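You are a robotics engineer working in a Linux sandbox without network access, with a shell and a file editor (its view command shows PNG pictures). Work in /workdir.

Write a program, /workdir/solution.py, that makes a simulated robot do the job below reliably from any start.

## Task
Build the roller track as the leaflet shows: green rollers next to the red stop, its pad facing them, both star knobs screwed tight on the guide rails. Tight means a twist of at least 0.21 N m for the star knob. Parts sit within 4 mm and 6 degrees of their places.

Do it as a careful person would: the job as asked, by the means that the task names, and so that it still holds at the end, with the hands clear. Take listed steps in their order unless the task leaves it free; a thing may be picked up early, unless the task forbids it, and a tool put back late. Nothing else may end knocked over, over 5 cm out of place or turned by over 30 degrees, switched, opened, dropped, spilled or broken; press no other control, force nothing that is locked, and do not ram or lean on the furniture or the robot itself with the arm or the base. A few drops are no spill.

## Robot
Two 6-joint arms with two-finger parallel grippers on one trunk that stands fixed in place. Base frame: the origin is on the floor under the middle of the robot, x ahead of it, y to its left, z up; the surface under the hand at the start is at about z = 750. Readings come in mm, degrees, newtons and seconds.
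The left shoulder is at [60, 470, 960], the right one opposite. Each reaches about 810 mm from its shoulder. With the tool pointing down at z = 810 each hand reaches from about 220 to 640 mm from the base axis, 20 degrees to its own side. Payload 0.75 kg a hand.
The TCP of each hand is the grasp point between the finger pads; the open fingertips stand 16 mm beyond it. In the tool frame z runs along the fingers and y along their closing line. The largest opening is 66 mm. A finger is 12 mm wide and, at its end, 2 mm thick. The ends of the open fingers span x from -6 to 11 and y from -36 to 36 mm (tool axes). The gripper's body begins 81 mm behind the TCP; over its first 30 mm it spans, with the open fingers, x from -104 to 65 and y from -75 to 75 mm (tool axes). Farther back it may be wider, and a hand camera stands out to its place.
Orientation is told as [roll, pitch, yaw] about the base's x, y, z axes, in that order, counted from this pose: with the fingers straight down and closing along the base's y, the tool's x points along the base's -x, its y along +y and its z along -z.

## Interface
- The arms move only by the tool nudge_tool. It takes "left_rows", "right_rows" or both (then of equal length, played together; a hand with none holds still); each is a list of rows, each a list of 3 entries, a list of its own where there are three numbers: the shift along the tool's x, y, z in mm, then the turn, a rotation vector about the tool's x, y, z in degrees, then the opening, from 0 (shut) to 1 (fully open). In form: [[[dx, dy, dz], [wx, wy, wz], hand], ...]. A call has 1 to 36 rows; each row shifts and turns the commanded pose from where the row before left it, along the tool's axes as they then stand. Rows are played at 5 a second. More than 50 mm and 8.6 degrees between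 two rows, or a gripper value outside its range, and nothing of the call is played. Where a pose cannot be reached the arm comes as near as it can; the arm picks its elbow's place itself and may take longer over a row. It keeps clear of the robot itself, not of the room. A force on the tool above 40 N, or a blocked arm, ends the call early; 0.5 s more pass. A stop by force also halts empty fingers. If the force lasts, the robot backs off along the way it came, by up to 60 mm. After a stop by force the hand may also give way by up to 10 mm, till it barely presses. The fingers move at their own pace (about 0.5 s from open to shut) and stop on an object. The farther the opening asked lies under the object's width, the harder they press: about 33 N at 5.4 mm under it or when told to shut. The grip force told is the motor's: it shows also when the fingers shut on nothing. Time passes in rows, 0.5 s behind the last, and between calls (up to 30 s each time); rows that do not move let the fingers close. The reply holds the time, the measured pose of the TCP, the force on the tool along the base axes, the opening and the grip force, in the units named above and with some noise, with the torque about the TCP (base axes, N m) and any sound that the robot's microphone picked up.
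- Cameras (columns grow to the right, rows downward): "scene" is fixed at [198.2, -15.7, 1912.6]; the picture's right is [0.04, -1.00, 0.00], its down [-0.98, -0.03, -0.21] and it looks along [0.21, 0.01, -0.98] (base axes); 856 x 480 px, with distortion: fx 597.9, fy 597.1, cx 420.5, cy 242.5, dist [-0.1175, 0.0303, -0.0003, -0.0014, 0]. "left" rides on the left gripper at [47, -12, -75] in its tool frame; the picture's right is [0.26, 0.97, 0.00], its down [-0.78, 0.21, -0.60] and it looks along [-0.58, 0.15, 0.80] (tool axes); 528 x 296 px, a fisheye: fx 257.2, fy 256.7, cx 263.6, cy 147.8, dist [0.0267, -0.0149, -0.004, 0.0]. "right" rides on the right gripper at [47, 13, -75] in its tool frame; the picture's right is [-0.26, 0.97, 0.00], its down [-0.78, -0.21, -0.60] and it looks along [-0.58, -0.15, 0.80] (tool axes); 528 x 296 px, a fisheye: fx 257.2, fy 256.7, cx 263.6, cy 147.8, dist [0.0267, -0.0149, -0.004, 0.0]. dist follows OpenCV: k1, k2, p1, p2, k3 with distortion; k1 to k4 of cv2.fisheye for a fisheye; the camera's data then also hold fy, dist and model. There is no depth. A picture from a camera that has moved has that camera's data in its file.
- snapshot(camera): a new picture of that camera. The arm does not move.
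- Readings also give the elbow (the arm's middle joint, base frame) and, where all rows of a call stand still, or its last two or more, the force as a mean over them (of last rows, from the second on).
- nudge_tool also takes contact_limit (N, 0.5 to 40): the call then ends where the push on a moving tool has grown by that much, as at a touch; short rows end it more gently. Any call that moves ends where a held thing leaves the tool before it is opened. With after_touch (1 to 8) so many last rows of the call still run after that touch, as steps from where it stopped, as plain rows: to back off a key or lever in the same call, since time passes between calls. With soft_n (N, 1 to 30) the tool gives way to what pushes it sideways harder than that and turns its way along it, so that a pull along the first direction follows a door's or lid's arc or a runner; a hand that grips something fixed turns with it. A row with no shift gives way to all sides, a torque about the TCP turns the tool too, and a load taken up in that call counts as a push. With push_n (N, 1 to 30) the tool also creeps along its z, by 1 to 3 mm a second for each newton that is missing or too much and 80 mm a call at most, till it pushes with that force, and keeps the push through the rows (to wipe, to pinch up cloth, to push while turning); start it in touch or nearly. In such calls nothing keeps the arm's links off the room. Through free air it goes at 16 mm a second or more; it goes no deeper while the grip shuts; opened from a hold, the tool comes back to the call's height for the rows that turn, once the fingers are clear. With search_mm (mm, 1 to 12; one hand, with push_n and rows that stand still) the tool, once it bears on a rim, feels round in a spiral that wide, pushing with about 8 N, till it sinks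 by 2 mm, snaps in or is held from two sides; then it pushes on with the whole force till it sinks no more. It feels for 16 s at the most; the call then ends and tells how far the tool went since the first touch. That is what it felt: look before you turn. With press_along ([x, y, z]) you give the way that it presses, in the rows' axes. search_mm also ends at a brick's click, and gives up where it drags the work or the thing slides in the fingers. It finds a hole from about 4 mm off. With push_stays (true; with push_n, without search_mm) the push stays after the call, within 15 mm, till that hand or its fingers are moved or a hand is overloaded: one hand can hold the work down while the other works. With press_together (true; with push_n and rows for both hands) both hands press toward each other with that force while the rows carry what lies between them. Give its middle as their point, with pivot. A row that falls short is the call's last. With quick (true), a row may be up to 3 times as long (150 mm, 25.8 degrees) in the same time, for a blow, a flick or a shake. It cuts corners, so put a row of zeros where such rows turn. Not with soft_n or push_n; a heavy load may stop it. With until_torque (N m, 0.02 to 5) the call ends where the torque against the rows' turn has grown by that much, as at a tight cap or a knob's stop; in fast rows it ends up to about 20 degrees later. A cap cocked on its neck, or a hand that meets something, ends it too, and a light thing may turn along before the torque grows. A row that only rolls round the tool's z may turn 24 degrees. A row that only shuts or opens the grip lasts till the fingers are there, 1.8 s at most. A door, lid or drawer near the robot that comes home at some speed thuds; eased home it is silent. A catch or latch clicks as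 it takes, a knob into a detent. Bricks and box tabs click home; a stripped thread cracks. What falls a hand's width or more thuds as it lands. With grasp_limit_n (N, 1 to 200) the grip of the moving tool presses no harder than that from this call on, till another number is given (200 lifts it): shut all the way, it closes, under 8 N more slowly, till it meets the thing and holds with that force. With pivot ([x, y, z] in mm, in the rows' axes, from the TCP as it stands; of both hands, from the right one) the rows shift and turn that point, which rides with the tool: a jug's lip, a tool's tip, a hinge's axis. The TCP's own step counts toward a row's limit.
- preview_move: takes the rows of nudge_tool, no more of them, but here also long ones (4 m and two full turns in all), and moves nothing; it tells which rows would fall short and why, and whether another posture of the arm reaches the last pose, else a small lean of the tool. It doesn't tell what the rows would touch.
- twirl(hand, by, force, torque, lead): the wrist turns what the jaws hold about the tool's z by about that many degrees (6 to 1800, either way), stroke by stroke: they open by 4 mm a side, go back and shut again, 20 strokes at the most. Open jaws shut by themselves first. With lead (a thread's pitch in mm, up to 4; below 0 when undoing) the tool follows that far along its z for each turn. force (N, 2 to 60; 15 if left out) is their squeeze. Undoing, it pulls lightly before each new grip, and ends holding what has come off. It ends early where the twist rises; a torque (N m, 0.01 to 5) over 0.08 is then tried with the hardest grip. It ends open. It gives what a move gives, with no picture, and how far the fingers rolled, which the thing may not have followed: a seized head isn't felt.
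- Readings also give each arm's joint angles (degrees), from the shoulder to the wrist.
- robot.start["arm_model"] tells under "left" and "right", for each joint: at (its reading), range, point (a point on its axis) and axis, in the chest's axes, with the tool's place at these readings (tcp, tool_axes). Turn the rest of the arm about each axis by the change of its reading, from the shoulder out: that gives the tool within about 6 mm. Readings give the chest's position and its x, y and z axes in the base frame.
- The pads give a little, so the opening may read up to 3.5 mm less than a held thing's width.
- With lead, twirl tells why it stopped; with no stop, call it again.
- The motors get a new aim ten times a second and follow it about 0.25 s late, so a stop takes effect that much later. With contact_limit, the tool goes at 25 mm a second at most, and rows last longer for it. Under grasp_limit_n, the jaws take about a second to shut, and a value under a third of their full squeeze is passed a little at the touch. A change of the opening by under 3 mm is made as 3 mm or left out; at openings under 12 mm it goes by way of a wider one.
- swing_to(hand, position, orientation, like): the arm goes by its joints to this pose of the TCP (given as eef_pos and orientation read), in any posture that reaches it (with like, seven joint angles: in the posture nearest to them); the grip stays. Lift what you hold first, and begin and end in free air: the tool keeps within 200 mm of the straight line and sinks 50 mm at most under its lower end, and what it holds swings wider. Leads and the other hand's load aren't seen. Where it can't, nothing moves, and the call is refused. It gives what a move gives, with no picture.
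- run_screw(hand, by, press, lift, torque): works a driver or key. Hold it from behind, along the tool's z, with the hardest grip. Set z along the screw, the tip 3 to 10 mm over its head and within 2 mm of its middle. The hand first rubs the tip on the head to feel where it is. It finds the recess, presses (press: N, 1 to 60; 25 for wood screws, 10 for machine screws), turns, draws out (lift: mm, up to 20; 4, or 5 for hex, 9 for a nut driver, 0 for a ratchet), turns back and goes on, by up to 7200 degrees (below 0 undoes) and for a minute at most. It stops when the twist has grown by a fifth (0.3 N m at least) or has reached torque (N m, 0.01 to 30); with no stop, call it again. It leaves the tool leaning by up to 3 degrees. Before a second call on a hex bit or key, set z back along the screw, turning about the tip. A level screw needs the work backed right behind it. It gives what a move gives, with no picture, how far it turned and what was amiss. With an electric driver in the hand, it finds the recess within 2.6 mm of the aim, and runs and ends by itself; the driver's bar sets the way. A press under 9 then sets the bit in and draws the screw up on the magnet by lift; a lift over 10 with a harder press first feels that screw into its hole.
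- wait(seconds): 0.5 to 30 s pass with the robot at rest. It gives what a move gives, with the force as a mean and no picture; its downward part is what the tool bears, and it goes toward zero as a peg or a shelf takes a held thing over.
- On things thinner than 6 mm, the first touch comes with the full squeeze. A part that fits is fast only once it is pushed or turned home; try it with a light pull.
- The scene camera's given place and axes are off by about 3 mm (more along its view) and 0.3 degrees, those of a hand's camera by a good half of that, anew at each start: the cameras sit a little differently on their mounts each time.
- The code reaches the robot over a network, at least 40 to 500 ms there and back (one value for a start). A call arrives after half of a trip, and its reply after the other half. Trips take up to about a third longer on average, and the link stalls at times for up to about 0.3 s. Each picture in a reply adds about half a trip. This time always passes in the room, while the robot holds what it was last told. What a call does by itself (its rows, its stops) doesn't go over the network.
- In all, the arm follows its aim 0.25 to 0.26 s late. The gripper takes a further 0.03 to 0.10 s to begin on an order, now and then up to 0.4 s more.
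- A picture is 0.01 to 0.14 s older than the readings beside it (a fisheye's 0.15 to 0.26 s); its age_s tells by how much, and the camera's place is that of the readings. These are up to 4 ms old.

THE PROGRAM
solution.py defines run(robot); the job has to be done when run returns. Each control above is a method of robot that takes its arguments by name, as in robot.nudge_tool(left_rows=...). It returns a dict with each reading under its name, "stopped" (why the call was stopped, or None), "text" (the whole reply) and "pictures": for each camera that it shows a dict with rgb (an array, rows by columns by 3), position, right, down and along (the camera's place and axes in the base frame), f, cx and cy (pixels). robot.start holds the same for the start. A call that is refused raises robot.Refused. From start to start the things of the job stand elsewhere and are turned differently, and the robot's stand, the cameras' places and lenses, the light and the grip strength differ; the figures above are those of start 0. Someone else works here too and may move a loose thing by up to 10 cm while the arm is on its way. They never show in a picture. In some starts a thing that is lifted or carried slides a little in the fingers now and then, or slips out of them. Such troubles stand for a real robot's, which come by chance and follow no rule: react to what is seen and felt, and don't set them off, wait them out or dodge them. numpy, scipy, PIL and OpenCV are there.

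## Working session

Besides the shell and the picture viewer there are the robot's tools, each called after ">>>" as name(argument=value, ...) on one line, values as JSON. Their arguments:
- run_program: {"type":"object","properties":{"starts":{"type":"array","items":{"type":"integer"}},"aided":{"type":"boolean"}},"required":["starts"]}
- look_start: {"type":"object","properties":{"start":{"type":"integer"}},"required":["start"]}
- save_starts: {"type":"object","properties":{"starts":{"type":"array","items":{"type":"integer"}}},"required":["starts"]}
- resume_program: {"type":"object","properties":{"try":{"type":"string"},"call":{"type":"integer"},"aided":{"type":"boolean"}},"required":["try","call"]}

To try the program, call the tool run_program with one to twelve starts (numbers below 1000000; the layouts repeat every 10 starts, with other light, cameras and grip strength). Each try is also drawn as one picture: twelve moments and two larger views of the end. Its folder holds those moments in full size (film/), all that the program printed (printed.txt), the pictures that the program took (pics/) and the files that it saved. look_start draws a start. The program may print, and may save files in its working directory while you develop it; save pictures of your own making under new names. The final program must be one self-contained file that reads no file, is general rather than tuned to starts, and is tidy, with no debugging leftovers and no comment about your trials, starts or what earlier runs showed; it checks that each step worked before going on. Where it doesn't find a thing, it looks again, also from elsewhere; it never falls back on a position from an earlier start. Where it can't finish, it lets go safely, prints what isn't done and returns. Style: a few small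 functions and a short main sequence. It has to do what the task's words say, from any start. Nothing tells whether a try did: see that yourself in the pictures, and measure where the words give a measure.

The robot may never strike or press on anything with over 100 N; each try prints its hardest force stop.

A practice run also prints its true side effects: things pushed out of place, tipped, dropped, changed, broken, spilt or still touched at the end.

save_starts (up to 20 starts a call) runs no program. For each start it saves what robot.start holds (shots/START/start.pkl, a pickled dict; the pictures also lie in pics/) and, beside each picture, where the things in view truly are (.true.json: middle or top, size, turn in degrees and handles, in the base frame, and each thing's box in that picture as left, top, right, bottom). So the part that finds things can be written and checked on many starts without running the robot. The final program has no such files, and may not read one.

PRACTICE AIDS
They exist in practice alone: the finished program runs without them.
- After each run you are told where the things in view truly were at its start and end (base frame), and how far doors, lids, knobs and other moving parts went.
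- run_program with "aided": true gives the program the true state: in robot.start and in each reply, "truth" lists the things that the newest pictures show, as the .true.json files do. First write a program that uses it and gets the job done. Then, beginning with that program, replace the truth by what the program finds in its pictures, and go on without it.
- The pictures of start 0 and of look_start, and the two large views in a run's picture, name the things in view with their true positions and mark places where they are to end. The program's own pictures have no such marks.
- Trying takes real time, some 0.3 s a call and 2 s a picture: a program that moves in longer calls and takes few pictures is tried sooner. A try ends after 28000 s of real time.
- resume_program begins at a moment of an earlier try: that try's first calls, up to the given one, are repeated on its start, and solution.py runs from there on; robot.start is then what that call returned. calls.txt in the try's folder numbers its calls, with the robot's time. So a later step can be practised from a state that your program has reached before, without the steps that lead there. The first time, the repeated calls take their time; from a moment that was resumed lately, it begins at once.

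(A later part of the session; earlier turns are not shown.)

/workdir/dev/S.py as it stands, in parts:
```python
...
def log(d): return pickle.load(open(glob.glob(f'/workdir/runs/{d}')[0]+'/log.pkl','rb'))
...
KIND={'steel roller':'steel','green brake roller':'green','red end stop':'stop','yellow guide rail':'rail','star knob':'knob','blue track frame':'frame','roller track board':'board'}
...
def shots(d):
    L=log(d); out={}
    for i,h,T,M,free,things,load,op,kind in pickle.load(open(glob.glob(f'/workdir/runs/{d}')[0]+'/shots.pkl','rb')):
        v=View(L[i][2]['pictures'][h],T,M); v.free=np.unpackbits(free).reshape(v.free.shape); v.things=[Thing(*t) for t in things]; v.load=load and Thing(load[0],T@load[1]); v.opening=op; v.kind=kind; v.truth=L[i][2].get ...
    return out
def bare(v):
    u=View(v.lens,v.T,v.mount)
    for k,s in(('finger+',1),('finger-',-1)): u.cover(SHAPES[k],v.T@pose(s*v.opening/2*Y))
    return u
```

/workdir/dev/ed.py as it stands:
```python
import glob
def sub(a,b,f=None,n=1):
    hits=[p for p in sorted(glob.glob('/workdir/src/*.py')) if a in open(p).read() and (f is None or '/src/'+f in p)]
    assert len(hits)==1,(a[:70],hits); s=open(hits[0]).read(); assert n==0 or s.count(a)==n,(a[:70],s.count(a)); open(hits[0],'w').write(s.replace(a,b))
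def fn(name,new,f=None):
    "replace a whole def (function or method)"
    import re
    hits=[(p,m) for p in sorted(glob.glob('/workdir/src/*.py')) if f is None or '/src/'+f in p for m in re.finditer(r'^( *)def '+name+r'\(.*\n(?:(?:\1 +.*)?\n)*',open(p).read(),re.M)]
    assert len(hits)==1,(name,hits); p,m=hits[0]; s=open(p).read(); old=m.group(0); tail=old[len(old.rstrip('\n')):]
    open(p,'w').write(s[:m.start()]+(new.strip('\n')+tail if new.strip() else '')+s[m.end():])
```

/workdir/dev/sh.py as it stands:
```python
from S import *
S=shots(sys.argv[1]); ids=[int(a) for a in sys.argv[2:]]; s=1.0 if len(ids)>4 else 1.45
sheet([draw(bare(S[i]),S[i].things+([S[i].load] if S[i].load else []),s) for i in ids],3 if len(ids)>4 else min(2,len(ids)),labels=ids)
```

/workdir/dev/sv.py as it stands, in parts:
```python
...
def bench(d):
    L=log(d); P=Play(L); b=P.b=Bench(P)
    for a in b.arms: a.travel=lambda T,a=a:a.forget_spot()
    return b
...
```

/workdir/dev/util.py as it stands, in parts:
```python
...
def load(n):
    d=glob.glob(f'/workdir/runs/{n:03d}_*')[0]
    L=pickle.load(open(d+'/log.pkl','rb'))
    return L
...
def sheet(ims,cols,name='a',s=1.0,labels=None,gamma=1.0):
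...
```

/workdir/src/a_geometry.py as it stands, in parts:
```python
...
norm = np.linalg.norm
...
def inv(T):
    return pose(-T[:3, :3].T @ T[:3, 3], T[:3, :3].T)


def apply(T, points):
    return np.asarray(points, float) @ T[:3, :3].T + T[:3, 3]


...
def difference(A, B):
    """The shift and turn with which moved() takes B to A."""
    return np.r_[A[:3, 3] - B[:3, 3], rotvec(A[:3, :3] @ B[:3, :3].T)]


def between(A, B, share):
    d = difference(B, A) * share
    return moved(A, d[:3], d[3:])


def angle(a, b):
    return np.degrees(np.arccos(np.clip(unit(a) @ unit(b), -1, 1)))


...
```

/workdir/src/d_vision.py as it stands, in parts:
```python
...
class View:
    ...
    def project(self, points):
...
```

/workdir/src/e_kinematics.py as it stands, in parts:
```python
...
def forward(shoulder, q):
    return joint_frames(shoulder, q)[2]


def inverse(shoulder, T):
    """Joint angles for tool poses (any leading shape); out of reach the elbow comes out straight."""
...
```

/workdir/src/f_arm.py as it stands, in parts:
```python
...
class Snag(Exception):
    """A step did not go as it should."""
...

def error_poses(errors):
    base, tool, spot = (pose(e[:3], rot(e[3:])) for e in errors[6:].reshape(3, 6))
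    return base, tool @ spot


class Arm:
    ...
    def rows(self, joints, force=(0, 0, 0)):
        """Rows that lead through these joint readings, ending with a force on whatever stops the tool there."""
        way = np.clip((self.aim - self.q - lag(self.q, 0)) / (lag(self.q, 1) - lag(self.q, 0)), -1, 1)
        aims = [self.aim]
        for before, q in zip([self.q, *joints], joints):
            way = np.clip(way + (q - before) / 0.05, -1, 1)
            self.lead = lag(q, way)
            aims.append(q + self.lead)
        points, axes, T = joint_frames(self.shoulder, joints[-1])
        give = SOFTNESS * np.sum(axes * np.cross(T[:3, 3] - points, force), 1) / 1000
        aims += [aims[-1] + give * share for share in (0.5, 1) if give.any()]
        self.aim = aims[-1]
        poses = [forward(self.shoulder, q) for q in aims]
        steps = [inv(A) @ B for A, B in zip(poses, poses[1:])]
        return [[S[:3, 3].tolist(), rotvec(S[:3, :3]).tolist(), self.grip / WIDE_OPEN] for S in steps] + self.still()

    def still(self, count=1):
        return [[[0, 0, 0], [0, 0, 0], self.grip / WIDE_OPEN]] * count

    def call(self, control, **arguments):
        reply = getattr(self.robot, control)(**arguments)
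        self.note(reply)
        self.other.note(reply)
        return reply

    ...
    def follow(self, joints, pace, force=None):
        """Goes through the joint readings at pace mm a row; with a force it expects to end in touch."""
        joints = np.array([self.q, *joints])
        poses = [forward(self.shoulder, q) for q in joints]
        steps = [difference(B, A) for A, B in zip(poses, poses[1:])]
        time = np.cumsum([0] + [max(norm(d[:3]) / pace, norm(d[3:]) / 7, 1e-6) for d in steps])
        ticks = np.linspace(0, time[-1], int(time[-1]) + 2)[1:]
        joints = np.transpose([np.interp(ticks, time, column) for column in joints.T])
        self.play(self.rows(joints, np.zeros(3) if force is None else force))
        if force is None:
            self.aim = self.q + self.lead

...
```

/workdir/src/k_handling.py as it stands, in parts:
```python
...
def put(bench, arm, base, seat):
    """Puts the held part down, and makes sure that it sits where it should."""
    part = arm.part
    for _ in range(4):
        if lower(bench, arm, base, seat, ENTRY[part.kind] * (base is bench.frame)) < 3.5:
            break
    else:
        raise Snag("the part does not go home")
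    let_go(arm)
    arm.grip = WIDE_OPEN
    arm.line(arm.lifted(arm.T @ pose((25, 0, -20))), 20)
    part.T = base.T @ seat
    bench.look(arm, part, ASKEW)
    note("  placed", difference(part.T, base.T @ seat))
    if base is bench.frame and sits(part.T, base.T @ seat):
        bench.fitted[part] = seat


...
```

View /workdir/v/a.png

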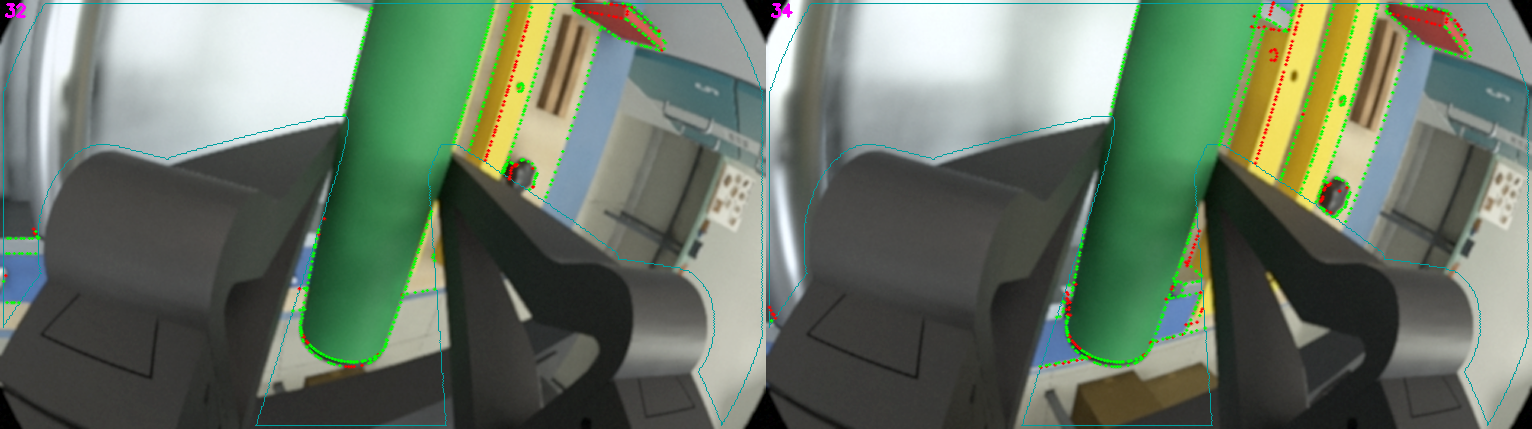

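```bash
cd /workdir/dev && cat > py <<'E'
#!/bin/bash
cd /workdir/dev; export OMP_NUM_THREADS=1 OPENBLAS_NUM_THREADS=1; (echo "from S import *"; cat) | timeout ${1:-550} python3 -
E
chmod +x py; ./py <<'E'
L=log('010*')
sh=np.array([60,470,960.])
for i in range(29,43):
    n,k,r=L[i]
    if 'left_eef_pos' in r and n!='snapshot':
        T=rd(r,'left'); print(i,n,len(k.get('left_rows',[])),T[:3,3],inverse(sh,T),r['left_force'],angle(T[:3,2],-Z).round())
for t in L[-1][2].get('truth',[]): print(t['name'],t['centre'],t.get('yaw'),t.get('tilt'))
print(L[40][2]['text'])
E
```

```text
29 nudge_tool 1 [366.5 359.7 785.2] [-18.06  24.34 115.45  -3.5   53.7  -12.85] [0.2, 1.0, 5.8] 14.0
30 nudge_tool 4 [366.2 359.7 809.3] [-18.13  20.87 115.    -3.25  57.62 -13.25] [0.7, -1.1, -9.3] 14.0
31 nudge_tool 30 [421.3 -77.4 902.7] [-56.01  44.86  56.51  -2.56  46.09 123.37] [-7.1, 10.6, 0.3] 33.0
33 nudge_tool 4 [420.5 -78.1 847.4] [-55.83  48.5   60.67  -4.43  38.14 125.8 ] [0.4, -1.8, 2.7] 33.0
35 nudge_tool 2 [420.  -78.4 840.1] [-55.76  48.98  61.32  -5.24  36.79 126.45] [1.0, -1.9, 3.1] 33.0
36 nudge_tool 2 [419.8 -78.5 838.7] [-55.78  49.15  61.22  -5.22  36.83 125.93] [-9.3, 13.2, 0.3] 33.0
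37 nudge_tool 2 [418.9 -79.9 839.9] [-55.92  49.12  61.11  -5.21  36.81 126.16] [-0.1, -0.6, -4.5] 33.0
38 nudge_tool 2 [418.5 -80.  840.2] [-55.91  49.09  61.08  -5.42  36.92 126.36] [3.1, -5.9, -7.6] 33.0
39 nudge_tool 2 [419.2 -78.6 839.7] [-55.93  49.09  61.08  -4.62  37.19 125.51] [5.2, -6.9, -6.4] 33.0
40 nudge_tool 9 [418.8 -80.7 820.1] [-55.84  50.92  61.76  -6.27  34.17 127.13] [-3.9, 6.4, 19.1] 33.0
41 nudge_tool 3 [419.  -80.5 820. ] [-55.82  50.91  61.78  -6.31  34.15 127.18] [-4.1, 6.9, 19.0] 33.0
42 nudge_tool 0 [419.3 -80.4 819.8] [-55.76  50.92  61.86  -6.48  34.   127.37] [-4.8, 6.1, 17.7] 34.0
blue track frame [425.0, 30.0, 803.0] -90.0 0
steel roller [424.0, 24.0, 805.0] -90.0 45
steel roller [426.0, 180.0, 805.0] 90.0 75
steel roller [426.0, 76.0, 805.0] -90.0 15
steel roller [424.0, 128.0, 805.0] -90.0 6
green brake roller [426.0, -80.0, 805.0] 90.0 36
green brake roller [525.0, 359.0, 777.0] -90.0 3
red end stop [596.0, -413.0, 792.0] -172.0 0
yellow guide rail [445.0, -206.0, 772.0] -180.0 0
yellow guide rail [445.0, -272.0, 772.0] -180.0 0
star knob [305.0, -401.0, 775.0] -161.0 0
star knob [399.0, -321.0, 775.0] -83.0 0
roller track board [445.0, 30.0, 762.0] -90.0 0
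leaflet [762.0, 91.0, 883.0] -91.0 0
clock: 337.0
left_eef_pos: [418.8, -80.7, 820.1]
left_orientation: [30.6, 14.3, -174.9]
left_force: [-3.9, 6.4, 19.1]
left_ft_torque: [0.3, 0.04, 0.04]
left_opening: 29.3
left_grip_force: 21.6
left_joint angles: [55.8, 51.0, 0.0, 61.7, 6.2, 34.1, -127.1]
left_elbow: [212.1, 245.9, 1102.1]
right_eef_pos: [93.3, -593.8, 1064.8]
right_orientation: [0.5, 0.8, -75.0]
right_force: [0.6, 0.1, 0.2]
right_ft_torque: [-0.02, -0.03, 0.0]
right_opening: 65.9
right_grip_force: 0.1
right_joint angles: [-75.8, -43.9, 0.0, 124.9, 0.5, 99.9, -0.8]
right_elbow: [19.2, -310.1, 1217.0]
left joints allow a turn about the tool's z of: [50.0, -300.0]
chest position: [-0.3, 0.3, 960.2]
chest axes: [[1.0, 0.0, 0.0005], [0.0, 1.0, -0.0004], [-0.0005, 0.0004, 1.0]]
```

```bash
cd /workdir/dev && cat >> S.py <<'E'
def loaderr(d):
    for i,v in shots(d).items():
        if v.load and v.truth:
            F=next(t for t in v.things if t.kind=='frame'); tf=[t for t in v.truth if KIND.get(t['name'])=='frame']; tp=[t for t in v.truth if KIND.get(t['name'])==v.load.kind]
            if not tf or not tp: continue
            tp=min(tp,key=lambda t:norm(t['centre']-v.load.T[:3,3])); c=apply(v.load.T,3.85*Y*(v.load.kind=='stop'))
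            print(i,v.load.kind,'believed-true',(c-F.T[:3,3]-41*Z)-(np.subtract(tp['centre'],tf[0]['centre'])),'true',tp['centre'],tp.get('yaw'),tp.get('tilt'))
E
./py <<'E'
loaderr('009*'); loaderr('010*')
L=log('010*')
for i in range(29,44):
    t=[t for t in L[i][2].get('truth',[]) if 'green' in t['name']]
    print(i,L[i][0],[(x['centre'],x['size']) for x in t][:1])
E
```

```text
44 steel believed-true [-1.41 -0.39  0.62] true [424.0, 25.0, 903.0] -90.0 37
46 steel believed-true [-1.41 -0.92  0.22] true [427.0, 25.0, 836.0] -90.0 37
64 steel believed-true [-1.49 -1.33 -0.62] true [423.0, 78.0, 897.0] -90.0 16
66 steel believed-true [-2.77 -0.44 -1.22] true [429.0, 78.0, 838.0] -90.0 17
86 steel believed-true [-2.96  0.31  3.09] true [425.0, 126.0, 884.0] -90.0 2
88 steel believed-true [-3.23  0.1   3.15] true [427.0, 131.0, 833.0] -90.0 3
108 steel believed-true [-2.75  0.78  0.93] true [426.0, 182.0, 885.0] 89.0 73
110 steel believed-true [-3.55  0.2  -0.23] true [428.0, 180.0, 836.0] 86.0 72
32 green believed-true [ 0.87 -0.78 -0.03] true [426.0, -79.0, 893.0] 90.0 37
34 green believed-true [0.48 0.17 0.39] true [426.0, -79.0, 838.0] 90.0 37
29 nudge_tool [([365.0, 360.0, 777.0], [30.0, 136.0, 30.0])]
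30 nudge_tool [([364.0, 360.0, 801.0], [30.0, 136.0, 30.0])]
31 nudge_tool [([426.0, -79.0, 893.0], [30.0, 136.0, 30.0])]
32 snapshot [([426.0, -79.0, 893.0], [30.0, 136.0, 30.0])]
33 nudge_tool [([426.0, -79.0, 838.0], [30.0, 136.0, 30.0])]
34 snapshot [([426.0, -79.0, 838.0], [30.0, 136.0, 30.0])]
35 nudge_tool [([426.0, -80.0, 831.0], [30.0, 136.0, 30.0])]
36 nudge_tool [([425.0, -80.0, 829.0], [30.0, 136.0, 30.0])]
37 nudge_tool [([424.0, -81.0, 831.0], [30.0, 136.0, 30.0])]
38 nudge_tool [([424.0, -81.0, 831.0], [30.0, 136.0, 30.0])]
39 nudge_tool [([425.0, -79.0, 831.0], [30.0, 136.0, 30.0])]
40 nudge_tool [([424.0, -81.0, 811.0], [30.0, 136.0, 30.0])]
41 nudge_tool [([425.0, -81.0, 811.0], [30.0, 136.0, 30.0])]
42 nudge_tool [([425.0, -81.0, 811.0], [30.0, 136.0, 30.0])]
43 nudge_tool [([425.0, -81.0, 810.0], [30.0, 136.0, 30.0])]
```

```bash
cd /workdir/dev && sed -n 32,62p ../runs/009_start26/notes.txt; export OMP_NUM_THREADS=1; python3 sh.py '009*' 66 80 88 110
```

```text
76 MARK 2
76 choose steel 7.95 [429.1 34.8] 1
76 leg left steel 30 [528. 430. 779.] [429. 133. 805.]
78   look steel [-0.8 0.5 0.4 -0. 1. -0.2] 0.69 77 arm [ 0. -0. -0.1]
80   look steel [-1.6 0.2 0.1 0. -1. -0.1] 0.85 42 arm [ 0.1 -0. -0. ]
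82   at grasp [0.7 0.8 0.4 0.1 0.1 0.1]
83   closed 29.30 30
86   load [ 1.1 -0. 2. 0. 3.1 0.2] 0.66 52
86   look frame [-0.2 -0.2 0. 0. 0. 0. ] 0.75 266 arm [ 0. 0. -0.2]
88   load [ 0.9 -0. 0.3 0. -0.9 0.1] 0.64 52
88   look frame [0.2 0.3 0.1 0. 0. 0. ] 0.76 254 arm [-0.1 -0. -0.2]
93   hover [-0. 0.4 -0.4 -0. 0.1 0. ]
94   down [-2.5 -0.1 -1.1 0.1 0.2 -0.4]
98   look steel [ 0. -0.3 -0.4 -0.1 0.4 0.5] 0.59 81 arm [-0. 0. 0.]
98   placed [-0. -0.2 -0.4 -0.1 0.4 0.6]
98 MARK 3
98 choose steel 10.29 [428.9 34.8] 1
98 leg left steel 30 [375. 569. 765.] [428. 185. 805.]
100   look steel [ 0.2 -0.1 1.2 0. -0.7 -1.3] 0.68 73 arm [ 0. 0.2 -0.2]
102   look steel [-1.7 -0.1 0.3 0.2 -1.7 -0.4] 0.82 42 arm [ 0.1 -0.2 0.1]
104   at grasp [-0.4 0.7 0.1 0.1 -0.2 0.1]
105   closed 29.30 30
108   load [ 0.5 -0. 0.4 0. -1. 0.3] 0.77 52
108   look frame [ 0.5 -1.2 -0. 0. 0. 0.1] 0.74 177 arm [-0.1 0.1 -0. ]
110   load [ 0.7 -0. 0.5 0. -0.9 0. ] 0.72 53
110   look frame [-0.2 0.9 0. 0. -0. 0. ] 0.73 126 arm [ 0. -0. -0.1]
115   hover [-0.3 -1.3 0.4 -0.2 -0.2 0. ]
116   down [-1.4 0.7 -0.1 -0. 0. -0.1]
120   look steel [ 1.6 0.9 0.8 -0.1 1.7 -0.2] 0.56 85 arm [-0.1 -0. 0. ]
120   placed [ 1.5 1. 0.9 -0.1 1.7 -0.1]
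120 MARK 4
```

View /workdir/v/a.png

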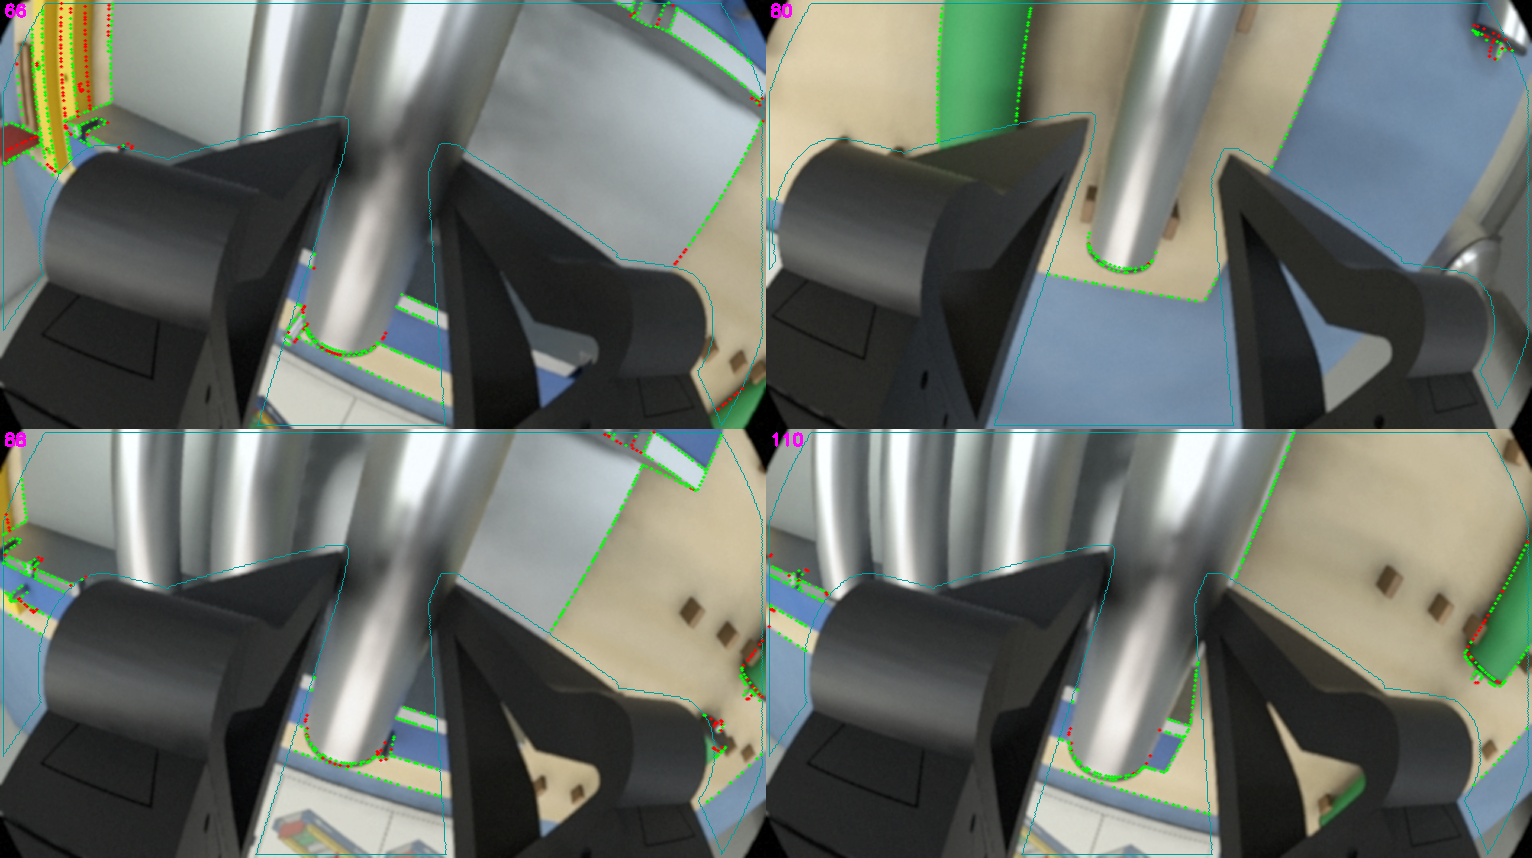

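```bash
cd /workdir/dev && ./py <<'E'
ims=[]
for d in('009*','010*'):
  for i,v in shots(d).items():
    for t in v.things+([v.load] if v.load else []):
        if t.kind in('steel','green'):
            for s in(1,-1):
                p=apply(t.T,[58*s,0,0]); dd=norm(p-v.eye); u=v.project(p)
                if dd<150 and 45<u[0]<480 and 35<u[1]<260 and bare(v).free[int(u[1]),int(u[0])]:
                    h=int(22/dd*257); c=cv2.getRectSubPix(v.lens['rgb'],(2*h,2*h),tuple(map(float,u))); ims.append((angle(apply(t.T,[s,0,0])-t.T[:3,3],v.eye-p),cv2.resize(c,(200,200),interpolation=cv2.INTER_CUBIC),i))
ims.sort(key=lambda x:x[0]); print(len(ims)); ims=ims[::max(1,len(ims)//28)][:28]
sheet([x[1] for x in ims],7,labels=[f'{x[2]} {x[0]:.0f}' for x in ims],gamma=0.8)
E
```

```text
11
```

View /workdir/v/a.png

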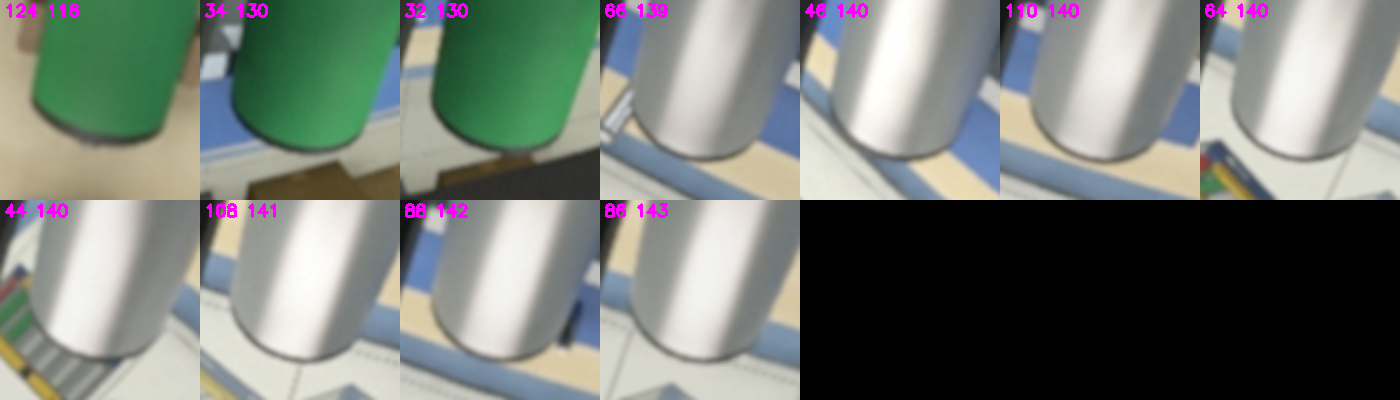

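```bash
cd /workdir/dev && python3 - <<'E'
from ed import *
sub('''        poses = [forward(self.shoulder, q) for q in aims]
        steps = [inv(A) @ B for A, B in zip(poses, poses[1:])]
''','''        poses = [forward(self.shoulder, aims[0])]
        for T in (forward(self.shoulder, q) for q in aims[1:]):
            count = int(duration(poses[-1], T, 49, 8.4)) + 1
            poses += [between(poses[-1], T, (k + 1) / count) for k in range(count)]
        steps = [inv(A) @ B for A, B in zip(poses, poses[1:])]
''')
sub('''        steps = [difference(B, A) for A, B in zip(poses, poses[1:])]
        time = np.cumsum([0] + [max(norm(d[:3]) / pace, norm(d[3:]) / 7, 1e-6) for d in steps])
''','''        time = np.cumsum([0] + [duration(A, B, pace, 7) for A, B in zip(poses, poses[1:])])
''')
sub('''def error_poses(errors):''','''def duration(A, B, shift, turn):
    """How many rows of that shift and turn lie between two poses."""
    way = difference(B, A)
    return max(norm(way[:3]) / shift, norm(way[3:]) / turn, 1e-6)


def error_poses(errors):''')
fn('play','''
    def play(self, rows, other_rows=(), **options):
        count = max(len(rows), len(other_rows))
        both = {arm.hand + "_rows": r + arm.still(count - len(r)) for arm, r in ((self, rows), (self.other, other_rows)) if r}
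        for first in range(0, count, 36):
            reply = self.call("nudge_tool", **{hand: r[first:first + 36] for hand, r in both.items()}, **options)
            trouble = reply["stopped"] or next((key for key in reply if "out of reach" in key), None)
            if trouble:
                for arm in [self, self.other][:len(both)]:
                    arm.aim = arm.q
                raise Snag(trouble)
        return reply
''')
sub('''ENTRY[part.kind] * (base is bench.frame)) < 3.5:''','''ENTRY[part.kind] * (base is bench.frame)) < 8:''')
E
./go 9 009 120
```

```text
(no output)
```

>>> resume_program(try="009_start26", call=120, aided=true)

```text
start 26: the program ran to its end; ended at 550 s after 138 calls; force stops 0; side effects: none; picture: runs/011_start26/film.png
truly, at the start (base frame, mm): blue track frame middle [425.0, 30.0, 803.0], turned -90.0 degrees; steel roller middle [365.0, 294.0, 777.0], turned -90.0 degrees; steel roller middle [373.0, 564.0, 765.0], turned 97.0 degrees; steel roller middle [525.0, 295.0, 777.0], turned -90.0 degrees; steel roller middle [525.0, 425.0, 777.0], turned -90.0 degrees; green brake roller middle [365.0, 359.0, 777.0], turned -90.0 degrees; green brake roller middle [525.0, 360.0, 777.0], turned -90.0 degrees; red end stop middle [596.0, -413.0, 792.0], turned -172.0 degrees; yellow guide rail middle [445.0, -206.0, 772.0], turned -180.0 degrees; yellow guide rail middle [445.0, -272.0, 772.0], turned -180.0 degrees; star knob middle [305.0, -401.0, 775.0], turned -161.0 degrees; star knob middle [399.0, -321.0, 775.0], turned -83.0 degrees; roller track board middle [445.0, 30.0, 762.0], turned -90.0 degrees
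truly, at the end (base frame, mm): blue track frame middle [425.0, 30.0, 803.0], turned -90.0 degrees; steel roller middle [424.0, 24.0, 805.0], turned -90.0 degrees; steel roller middle [426.0, 180.0, 805.0], turned 90.0 degrees; steel roller middle [426.0, 76.0, 805.0], turned -90.0 degrees; steel roller middle [424.0, 129.0, 805.0], turned -90.0 degrees; green brake roller middle [424.0, -79.0, 805.0], turned 90.0 degrees; green brake roller middle [424.0, -28.0, 805.0], turned -90.0 degrees; red end stop middle [431.0, -122.0, 821.0], turned -91.0 degrees; yellow guide rail middle [445.0, -206.0, 772.0], turned -180.0 degrees; yellow guide rail middle [445.0, -272.0, 772.0], turned -180.0 degrees; star knob middle [305.0, -401.0, 775.0], turned -161.0 degrees; star knob middle [399.0, -321.0, 775.0], turned -83.0 degrees
```

```bash
cd /workdir/dev; tail -n +13 ../runs/011*/notes.txt | head -120; echo "loaderr('011*')" | ./py
```

```text
18   down [-0. -0.3 0.1 -0.3 -0. -0. ]
22   look green [-1.4 -0.4 -0.2 0. 0.4 0.1] 0.79 183 arm [0.3 0.1 0.3]
22   placed [-1.6 -0.2 -0. -0. 0.4 -0.1]
22 MARK 5
22 choose green 8.67 [429.7 35. ] 1
22 leg left green 30 [529. 365. 778.] [430. -23. 805.]
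24   look green [-0.8 0.3 0.7 0.1 -0.7 -0.3] 0.78 176 arm [ 0.1 -0. 0.1]
26   look green [ 1.5 0. -0.2 -0.1 0.5 0. ] 0.94 157 arm [-0. -0. 0.]
28   at grasp [ 0.5 0.9 -0.6 0.2 0.2 0.2]
29   closed 29.30 30
32   load [-1.2 0.1 0.1 0. -0.1 0.2] 0.83 158
32   look frame [-0.1 0.5 -0. 0. -0. 0.1] 0.75 212 arm [ 0.1 -0. 0.3]
34   load [-1. 0.1 0.7 -0. -0. -0.1] 0.35 175
34   look frame [ 0.1 0.2 0.1 -0. -0. -0.1] 0.76 153 arm [-0. -0. -0.2]
39   hover [ 0.4 -0.8 2.1 -0.2 0. -0.2]
40   down [ 2.1 0.4 0.4 -0. -0.6 0.1]
44   look green [ 0.2 -0.4 -0.4 -0. -1.3 0. ] 0.84 170 arm [-0. 0.1 -0. ]
44   placed [ 0.1 -0.2 -0.4 -0. -1.3 0. ]
44 MARK 6
44 choose stop 8.32 [428.8 35. ] 1
44 leg right stop 19.70 [ 599. -410. 793.] [ 430. -121. 823.]
47   look stop [-0.6 -0.1 -0.2 0.5 0.8 -0. ] 0.80 241 arm [0.1 0.1 0. ]
49   look stop [-0.4 1.8 1.5 -0.2 0.7 -0.2] 0.87 271 arm [-0. -0.2 -0.3]
51   at grasp [ 0. 0.3 0. 0.1 -0.1 0. ]
52   closed 19.60 19.70
55   load [ 0.8 -0.1 -1.4 1.4 0.6 0.3] 0.74 246
55   look frame [ 0.3 -0.6 0. 0. -0. 0.1] 0.79 163 arm [-0. 0.1 -0.2]
57   load [-0.1 -0.1 -0.2 0.2 0.4 0.1] 0.73 247
57   look frame [ 0.5 0.5 0. -0. -0. -0. ] 0.73 75 arm [-0.1 -0. -0. ]
59   hover [-0.4 0.1 -0.7 0.1 0.1 -0.1]
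60   down [-1.3 0.4 -1.4 -0.2 -0.2 0.5]
64   look stop [ 3.1 0.1 -0.1 -1.4 -13.3 -0.6] 0.89 216 arm [-0.1 0.1 0.2]
64   placed [ 4. 0.9 -0. -1.5 -13.3 -0.5]
64 MARK 6
64 choose stop 3.20 [428.9 34.1] 1
64 leg right stop 19.70 [ 434. -121. 823.] [ 430. -122. 823.]
66   look stop [ 1.1 0.8 -1.2 1. -5.1 0.3] 0.80 237 arm [0. 0.1 0.2]
68   look stop [-1.5 -0.1 -0.1 0. -1.1 -0.1] 0.76 242 arm [-0.1 0.1 -0.3]
70   at grasp [ 0. -0.4 0.1 -0.3 -0.2 0.1]
71   closed 19.60 19.70
74   load [-1.2 -0.3 -0.3 1.9 1.1 0. ] 0.50 215
74   look frame [-0.2 0.3 0. 0. 0. 0.1] 0.83 259 arm [ 0. -0. 0.]
76   load [ 0. -0.1 -0.1 0.2 0.1 0. ] 0.49 182
76   look frame [ 0.3 0.9 0. -0. -0. 0.1] 0.75 144 arm [-0. -0.1 -0.1]
78   hover [-0.4 -0.2 -0.5 -0. 0.1 -0. ]
79   down [ 0.6 1. -1.1 0.1 -0. -0. ]
83   look stop [ 4.1 1.5 -1.5 -1.1 -11.6 -0.9] 0.59 194 arm [-0.1 -0. 0.2]
83   placed [ 5. 2. -1.5 -1.2 -11.6 -0.7]
83 MARK 6
83 choose stop 3.18 [429.1 34.2] 1
83 leg right stop 19.70 [ 435. -120. 822.] [ 430. -122. 823.]
85   look stop [ 0.1 0.5 0. 0.2 -6.7 0.3] 0.80 235 arm [ 0. -0. 0.]
87   look stop [-1.4 -0.3 -0. -0.3 -0.7 -0.3] 0.74 249 arm [ 0.1 0.1 -0.1]
91   at grasp [ 0.8 -0.1 1.1 0.3 -0.1 -0.2]
92   closed 19.60 19.70
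94 STOPPED nudge_tool stopped in row 3 (right hand): the held thing left the tool; the commanded pose is now the measured one
94 SNAG stopped in row 3 (right hand): the held thing left the tool; the commanded pose is now the measured one
108   confirm rail [-0.2 0.2 0.1 2.2 -0.3 -0. ] 0.88 442
108   confirm rail [ 0. -0.7 -1.7 -1.6 -5.3 -2.4] 0.23 266
108   confirm green [-1.2 -0.1 0.6 0. -0.4 -0. ] 0.75 301
108   confirm green [-1.4 -0.4 0.7 -0. -0.6 -0.5] 0.80 283
108   confirm steel [-0.8 0.4 0.1 -0. -0.8 0.8] 0.62 48
108   cand rail [ 451. -202. 772.] 0.95 385
108   cand stop [ 435. -123. 807.] 0.42 300
108   cand stop [ 388. -122. 803.] 0.31 287
108   cand stop [ 478. -123. 837.] 0.19 311
108   cand stop [495. -96. 832.] 0.17 329
108   cand stop [ 369. -132. 842.] 0.19 329
108   cand stop [ 389. -100. 847.] 0.14 290
108   cand stop [530. -81. 820.] 0.17 321
108   cand stop [514. -69. 834.] 0.21 354
108   cand stop [ 511. -147. 845.] 0.25 282
108   cand stop [431. -98. 829.] 0.22 303
138   cand stop [ 427. -121. 786.] 0.13 313
138   cand stop [ 481. -123. 837.] 0.25 676
138   cand stop [ 376. -138. 828.] 0.13 518
138   cand stop [ 514. -143. 840.] 0.15 523
138   cand stop [537. -79. 856.] 0.15 598
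138   cand stop [ 522. -114. 835.] 0.13 611
138   cand stop [496. -61. 846.] 0.34 702
138   cand stop [451. -87. 829.] 0.11 600
138   cand stop [425. -93. 827.] 0.17 453
138   cand stop [474. -61. 843.] 0.23 664
138 MARK 6
138 Traceback (most recent call last):
  File "solution.py", line 1448, in run
    try: _run(Rec(robot))
         ~~~~^^^^^^^^^^^^
  File "solution.py", line 1416, in run
    if not fill(b,kind,seat): note('FAILED',kind); break
           ~~~~^^^^^^^^^^^^^
  File "solution.py", line 1404, in fill
    advance(bench, kind, seat)
    ~~~~~~~^^^^^^^^^^^^^^^^^^^
  File "solution.py", line 1368, in advance
    part, station, legs = choose(bench, kind, seat)
                          ~~~~~~^^^^^^^^^^^^^^^^^^^
  File "solution.py", line 1347, in choose
    total, part, station, legs = min(options, key=lambda option: option[0])
                                 ~~~^^^^^^^^^^^^^^^^^^^^^^^^^^^^^^^^^^^^^^^
ValueError: min() iterable argument is empty

11 green believed-true [ 0.13 -2.16  0.23] true [426.0, -76.0, 894.0] 91.0 32
13 green believed-true [ 0.87 -0.48 -0.24] true [427.0, -78.0, 837.0] 90.0 32
32 green believed-true [ 2.64 -0.69 -0.05] true [421.0, -28.0, 890.0] -91.0 6
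34 green believed-true [ 3.98  0.03 -0.48] true [424.0, -27.0, 837.0] -90.0 7
55 stop believed-true [-2.62 -0.69  2.56] true [426.0, -120.0, 902.0] -90.0 1
57 stop believed-true [-2.45 -1.38  2.81] true [428.0, -123.0, 849.0] -89.0 2
74 stop believed-true [-0.72 -0.05  1.46] true [428.0, -123.0, 906.0] -90.0 1
76 stop believed-true [-1.26 -1.11  2.21] true [427.0, -122.0, 849.0] -89.0 3
```

```bash
cd /workdir/dev && export OMP_NUM_THREADS=1; python3 sh.py '011*' 34 49 57 64; ./py <<'E'
L=log('011*')
for i in list(range(51,65))+[78,79,80,81,93,94,95]:
    t=[t for t in L[i][2].get('truth',[]) if 'red' in t['name']]
    print(i,L[i][0],[(x['centre'],x['size'],x['tilt']) for x in t][:1],L[i][2].get('right_force'))
print(t)
E
```

```text
51 nudge_tool [([596.0, -413.0, 792.0], [20.0, 136.0, 60.0], 0)] [3.6, 0.3, 3.5]
52 nudge_tool [([596.0, -413.0, 792.0], [20.0, 136.0, 60.0], 0)] [-10.9, -2.0, 3.6]
53 nudge_tool [([595.0, -413.0, 813.0], [20.0, 136.0, 60.0], 0)] [1.7, 0.2, -9.3]
54 nudge_tool [([426.0, -120.0, 902.0], [20.0, 136.0, 60.0], 1)] [-12.4, -10.6, -3.4]
55 snapshot [([426.0, -120.0, 902.0], [20.0, 136.0, 60.0], 1)] None
56 nudge_tool [([428.0, -123.0, 849.0], [20.0, 136.0, 60.0], 2)] [2.0, 2.8, 3.1]
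57 snapshot [([428.0, -123.0, 849.0], [20.0, 136.0, 60.0], 2)] None
58 nudge_tool [([430.0, -122.0, 843.0], [20.0, 136.0, 60.0], 3)] [3.5, 2.0, 2.5]
59 nudge_tool [([428.0, -120.0, 842.0], [20.0, 136.0, 60.0], 3)] [10.6, 8.5, -4.1]
60 nudge_tool [([431.0, -120.0, 822.0], [20.0, 136.0, 60.0], 19)] [-4.3, -3.4, 6.3]
61 nudge_tool [([431.0, -120.0, 821.0], [20.0, 136.0, 60.0], 20)] [-3.9, -5.4, -1.1]
62 nudge_tool [([431.0, -120.0, 821.0], [20.0, 136.0, 60.0], 20)] [0.0, -0.4, -6.8]
63 nudge_tool [([431.0, -120.0, 821.0], [20.0, 136.0, 60.0], 20)] [11.9, 11.7, -2.4]
64 snapshot [([431.0, -120.0, 821.0], [20.0, 136.0, 60.0], 20)] None
78 nudge_tool [([427.0, -121.0, 843.0], [20.0, 136.0, 60.0], 3)] [1.4, 1.2, 2.4]
79 nudge_tool [([430.0, -120.0, 822.0], [20.0, 136.0, 60.0], 18)] [-1.0, 1.4, 8.3]
80 nudge_tool [([431.0, -119.0, 821.0], [20.0, 136.0, 60.0], 20)] [-2.1, -2.0, -0.8]
81 nudge_tool [([431.0, -119.0, 821.0], [20.0, 136.0, 60.0], 20)] [0.7, 0.7, -7.3]
93 nudge_tool [([430.0, -122.0, 824.0], [20.0, 136.0, 60.0], 20)] [0.9, 0.6, -8.8]
94 nudge_tool [([431.0, -122.0, 821.0], [20.0, 136.0, 60.0], 20)] [-3.0, -3.7, -2.3]
95 nudge_tool [([431.0, -122.0, 821.0], [20.0, 136.0, 60.0], 20)] [-2.5, -6.0, -1.6]
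[{'name': 'red end stop', 'centre': [431.0, -122.0, 821.0], 'size': [20.0, 136.0, 60.0], 'yaw': -91.0, 'tilt': 20, 'foot_top_z': [769.0, 872.0]}]
```

View /workdir/v/a.png

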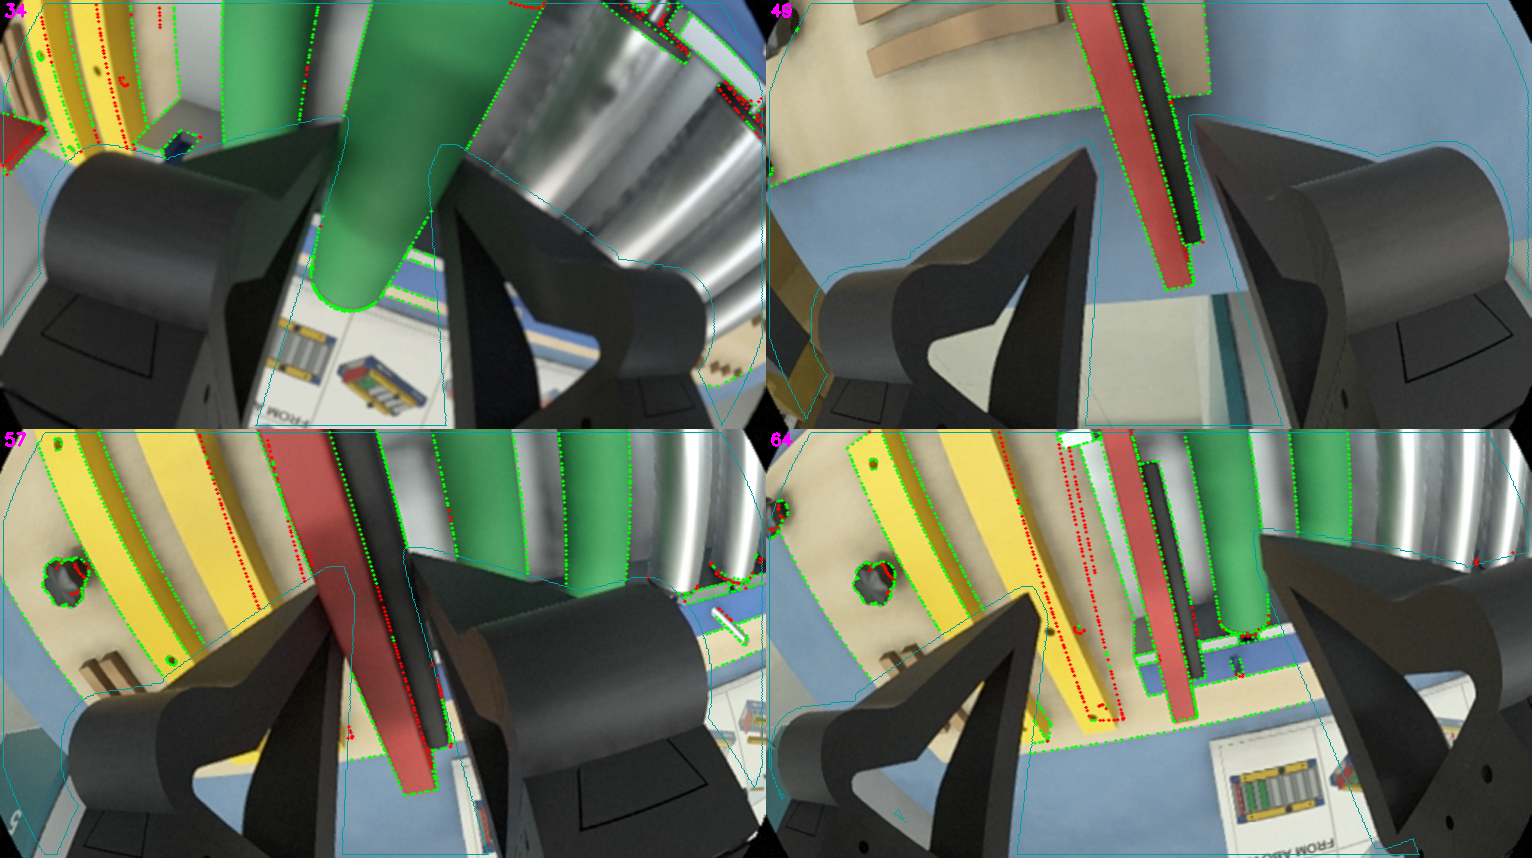

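View /workdir/runs/011_start26/film.png

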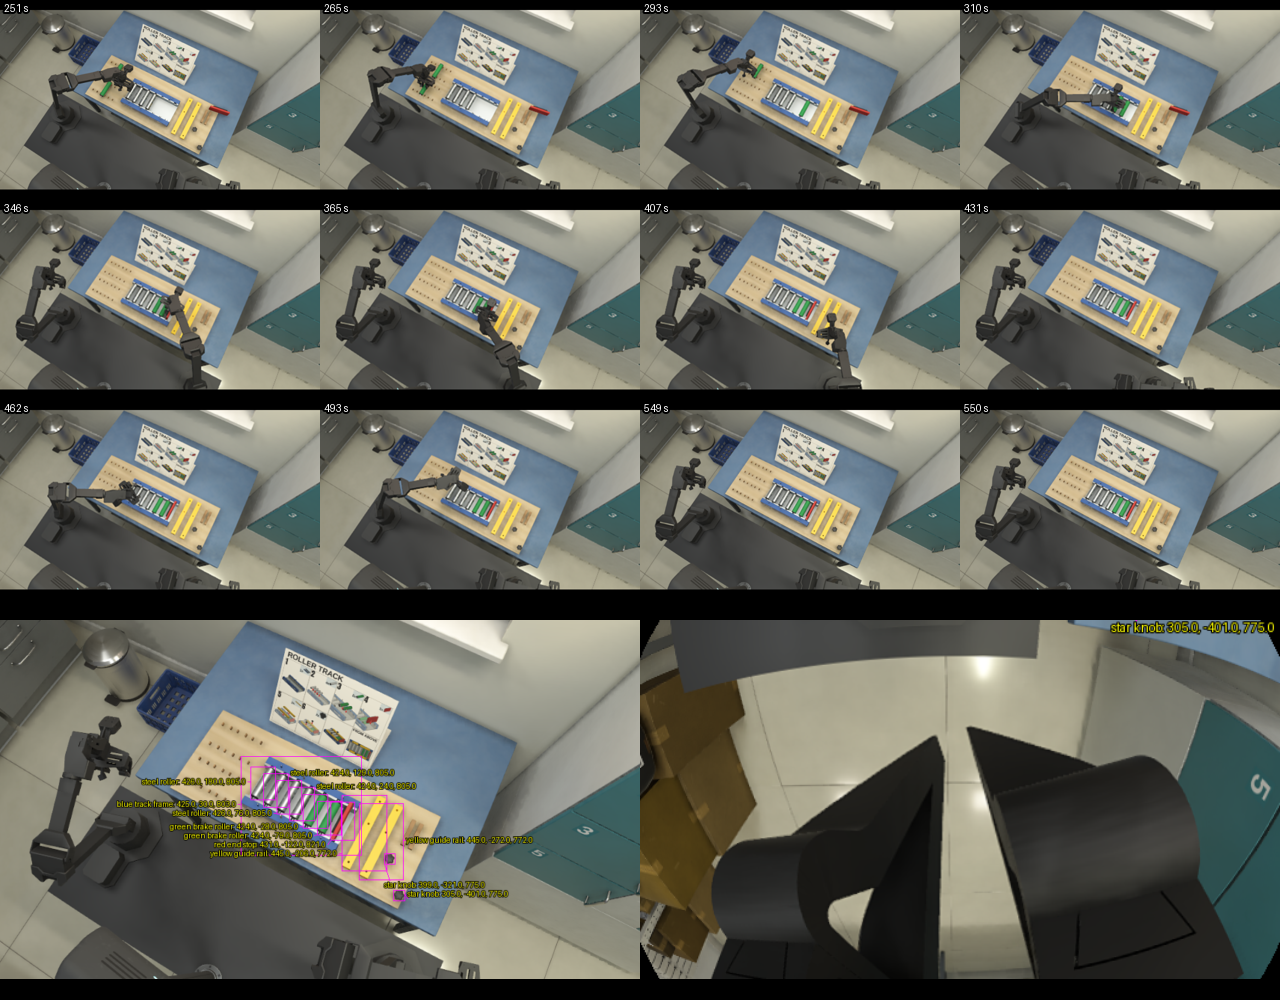

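```bash
cd /workdir/dev && cat cache.py sv.py t4.py par; ls -la /tmp/*.pkl /workdir/v 2>/dev/null | head -30
```

```text
from sv import *
class Done(Exception): pass
def stage(s):
    f=f'/tmp/st{s}.pkl'
    import os
    if os.path.exists(f): return pickle.load(open(f,'rb'))
    b=bench(f'008_start{s}')
    def find(k,V): raise Done(V)
    b.find=find
    try: b.survey()
    except Done as e: V=e.args[0]
    del b.find
    for a in b.arms: a.robot=None; del a.travel
    b.robot=None; pickle.dump((b,V),open(f,'wb')); return b,V
if __name__=='__main__':
    for s in sys.argv[1:]: stage(int(s))
from S import *
class Play:
    def __init__(s,L): s.L=L; s.start=L[0][2]; s.i=0
    def snapshot(s,camera):
        while True:
            s.i+=1; n,k,r=s.L[s.i]
            if 'clock' in r: [a.note(r) for a in s.b.arms]
            elif k['camera']==camera: return r
def bench(d):
    L=log(d); P=Play(L); b=P.b=Bench(P)
    for a in b.arms: a.travel=lambda T,a=a:a.forget_spot()
    return b
if __name__=='__main__':
  for s in range(20,30):
    b=bench(f'008_start{s}'); V=b.survey(); T=truth(s); f=[t for t in T if 'frame' in t['name']][0]
    print(s,b.board.T[:2,3],heading(b.board.T[:,0]).round(2),b.frame.T[:2,3]-f['centre'][:2],(heading(b.frame.T[:,0])-f['yaw']).round(1))
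    if s==24: sheet([draw(v,b.things(),1.0) for v in V[1:]]+[cv2.resize(draw(V[0],b.things(),1.0),(528,296))],3)
from cache import *
for s in map(int,sys.argv[1:]):
    b,V=stage(s); t1=time.time(); NOTES.clear(); T=truth(s); f=[t for t in T if 'frame' in t['name']][0]
    for k in COUNTS: b.find(k,V)
    W=pose(f['centre']-41*Z,rot(f['yaw']*Z))@inv(b.frame.T)
    for p in b.things(): p.T=W@p.T
    print(s,'%.0fs'%(time.time()-t1),compare(b,T))
    print('     false',[sorted([float(n.split()[-2]) for n in NOTES if 'cand '+k in n])[::-1][COUNTS[k]-b.missing(k):][:1] for k in COUNTS])
#!/bin/bash
export OMP_NUM_THREADS=1 OPENBLAS_NUM_THREADS=1
(python3 $1 20 21 22 23 24 > /tmp/o1 2>&1 & python3 $1 25 26 27 28 29 > /tmp/o2 2>&1; wait); cat /tmp/o1 /tmp/o2
-rw-r--r-- 1 agent agent 10146951 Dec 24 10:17 /tmp/b20.pkl
-rw-r--r-- 1 agent agent 10927999 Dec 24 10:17 /tmp/b21.pkl
-rw-r--r-- 1 agent agent 10573931 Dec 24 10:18 /tmp/b22.pkl
-rw-r--r-- 1 agent agent 10927456 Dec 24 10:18 /tmp/b23.pkl
-rw-r--r-- 1 agent agent 10927456 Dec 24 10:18 /tmp/b24.pkl
-rw-r--r-- 1 agent agent 10927998 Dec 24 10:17 /tmp/b25.pkl
-rw-r--r-- 1 agent agent 10927456 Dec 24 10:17 /tmp/b26.pkl
-rw-r--r-- 1 agent agent 10146951 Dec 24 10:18 /tmp/b27.pkl
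-rw-r--r-- 1 agent agent 10927456 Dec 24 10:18 /tmp/b28.pkl
-rw-r--r-- 1 agent agent 10146951 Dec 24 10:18 /tmp/b29.pkl
-rw-r--r-- 1 agent agent  2200499 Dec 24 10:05 /tmp/log.pkl
-rw-r--r-- 1 agent agent 38389345 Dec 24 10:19 /tmp/st20.pkl
-rw-r--r-- 1 agent agent 38389346 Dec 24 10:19 /tmp/st21.pkl
-rw-r--r-- 1 agent agent 38389346 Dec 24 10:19 /tmp/st22.pkl
-rw-r--r-- 1 agent agent 38389346 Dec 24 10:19 /tmp/st23.pkl
-rw-r--r-- 1 agent agent 38389346 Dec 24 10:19 /tmp/st24.pkl
-rw-r--r-- 1 agent agent 38389346 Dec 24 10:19 /tmp/st25.pkl
-rw-r--r-- 1 agent agent 38389345 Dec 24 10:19 /tmp/st26.pkl
-rw-r--r-- 1 agent agent 38389344 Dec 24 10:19 /tmp/st27.pkl
-rw-r--r-- 1 agent agent 38389346 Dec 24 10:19 /tmp/st28.pkl
-rw-r--r-- 1 agent agent 38389345 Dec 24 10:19 /tmp/st29.pkl

/workdir/v:
total 5852
drwxr-xr-x 2 agent agent    4096 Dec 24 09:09 .
drwxr-xr-x 9 agent agent    4096 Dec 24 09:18 ..
-rw-r--r-- 1 agent agent 1804675 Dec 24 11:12 a.png
-rw-r--r-- 1 agent agent 3169436 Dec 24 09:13 b.png
-rw-r--r-- 1 agent agent 1005692 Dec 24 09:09 c.png
```

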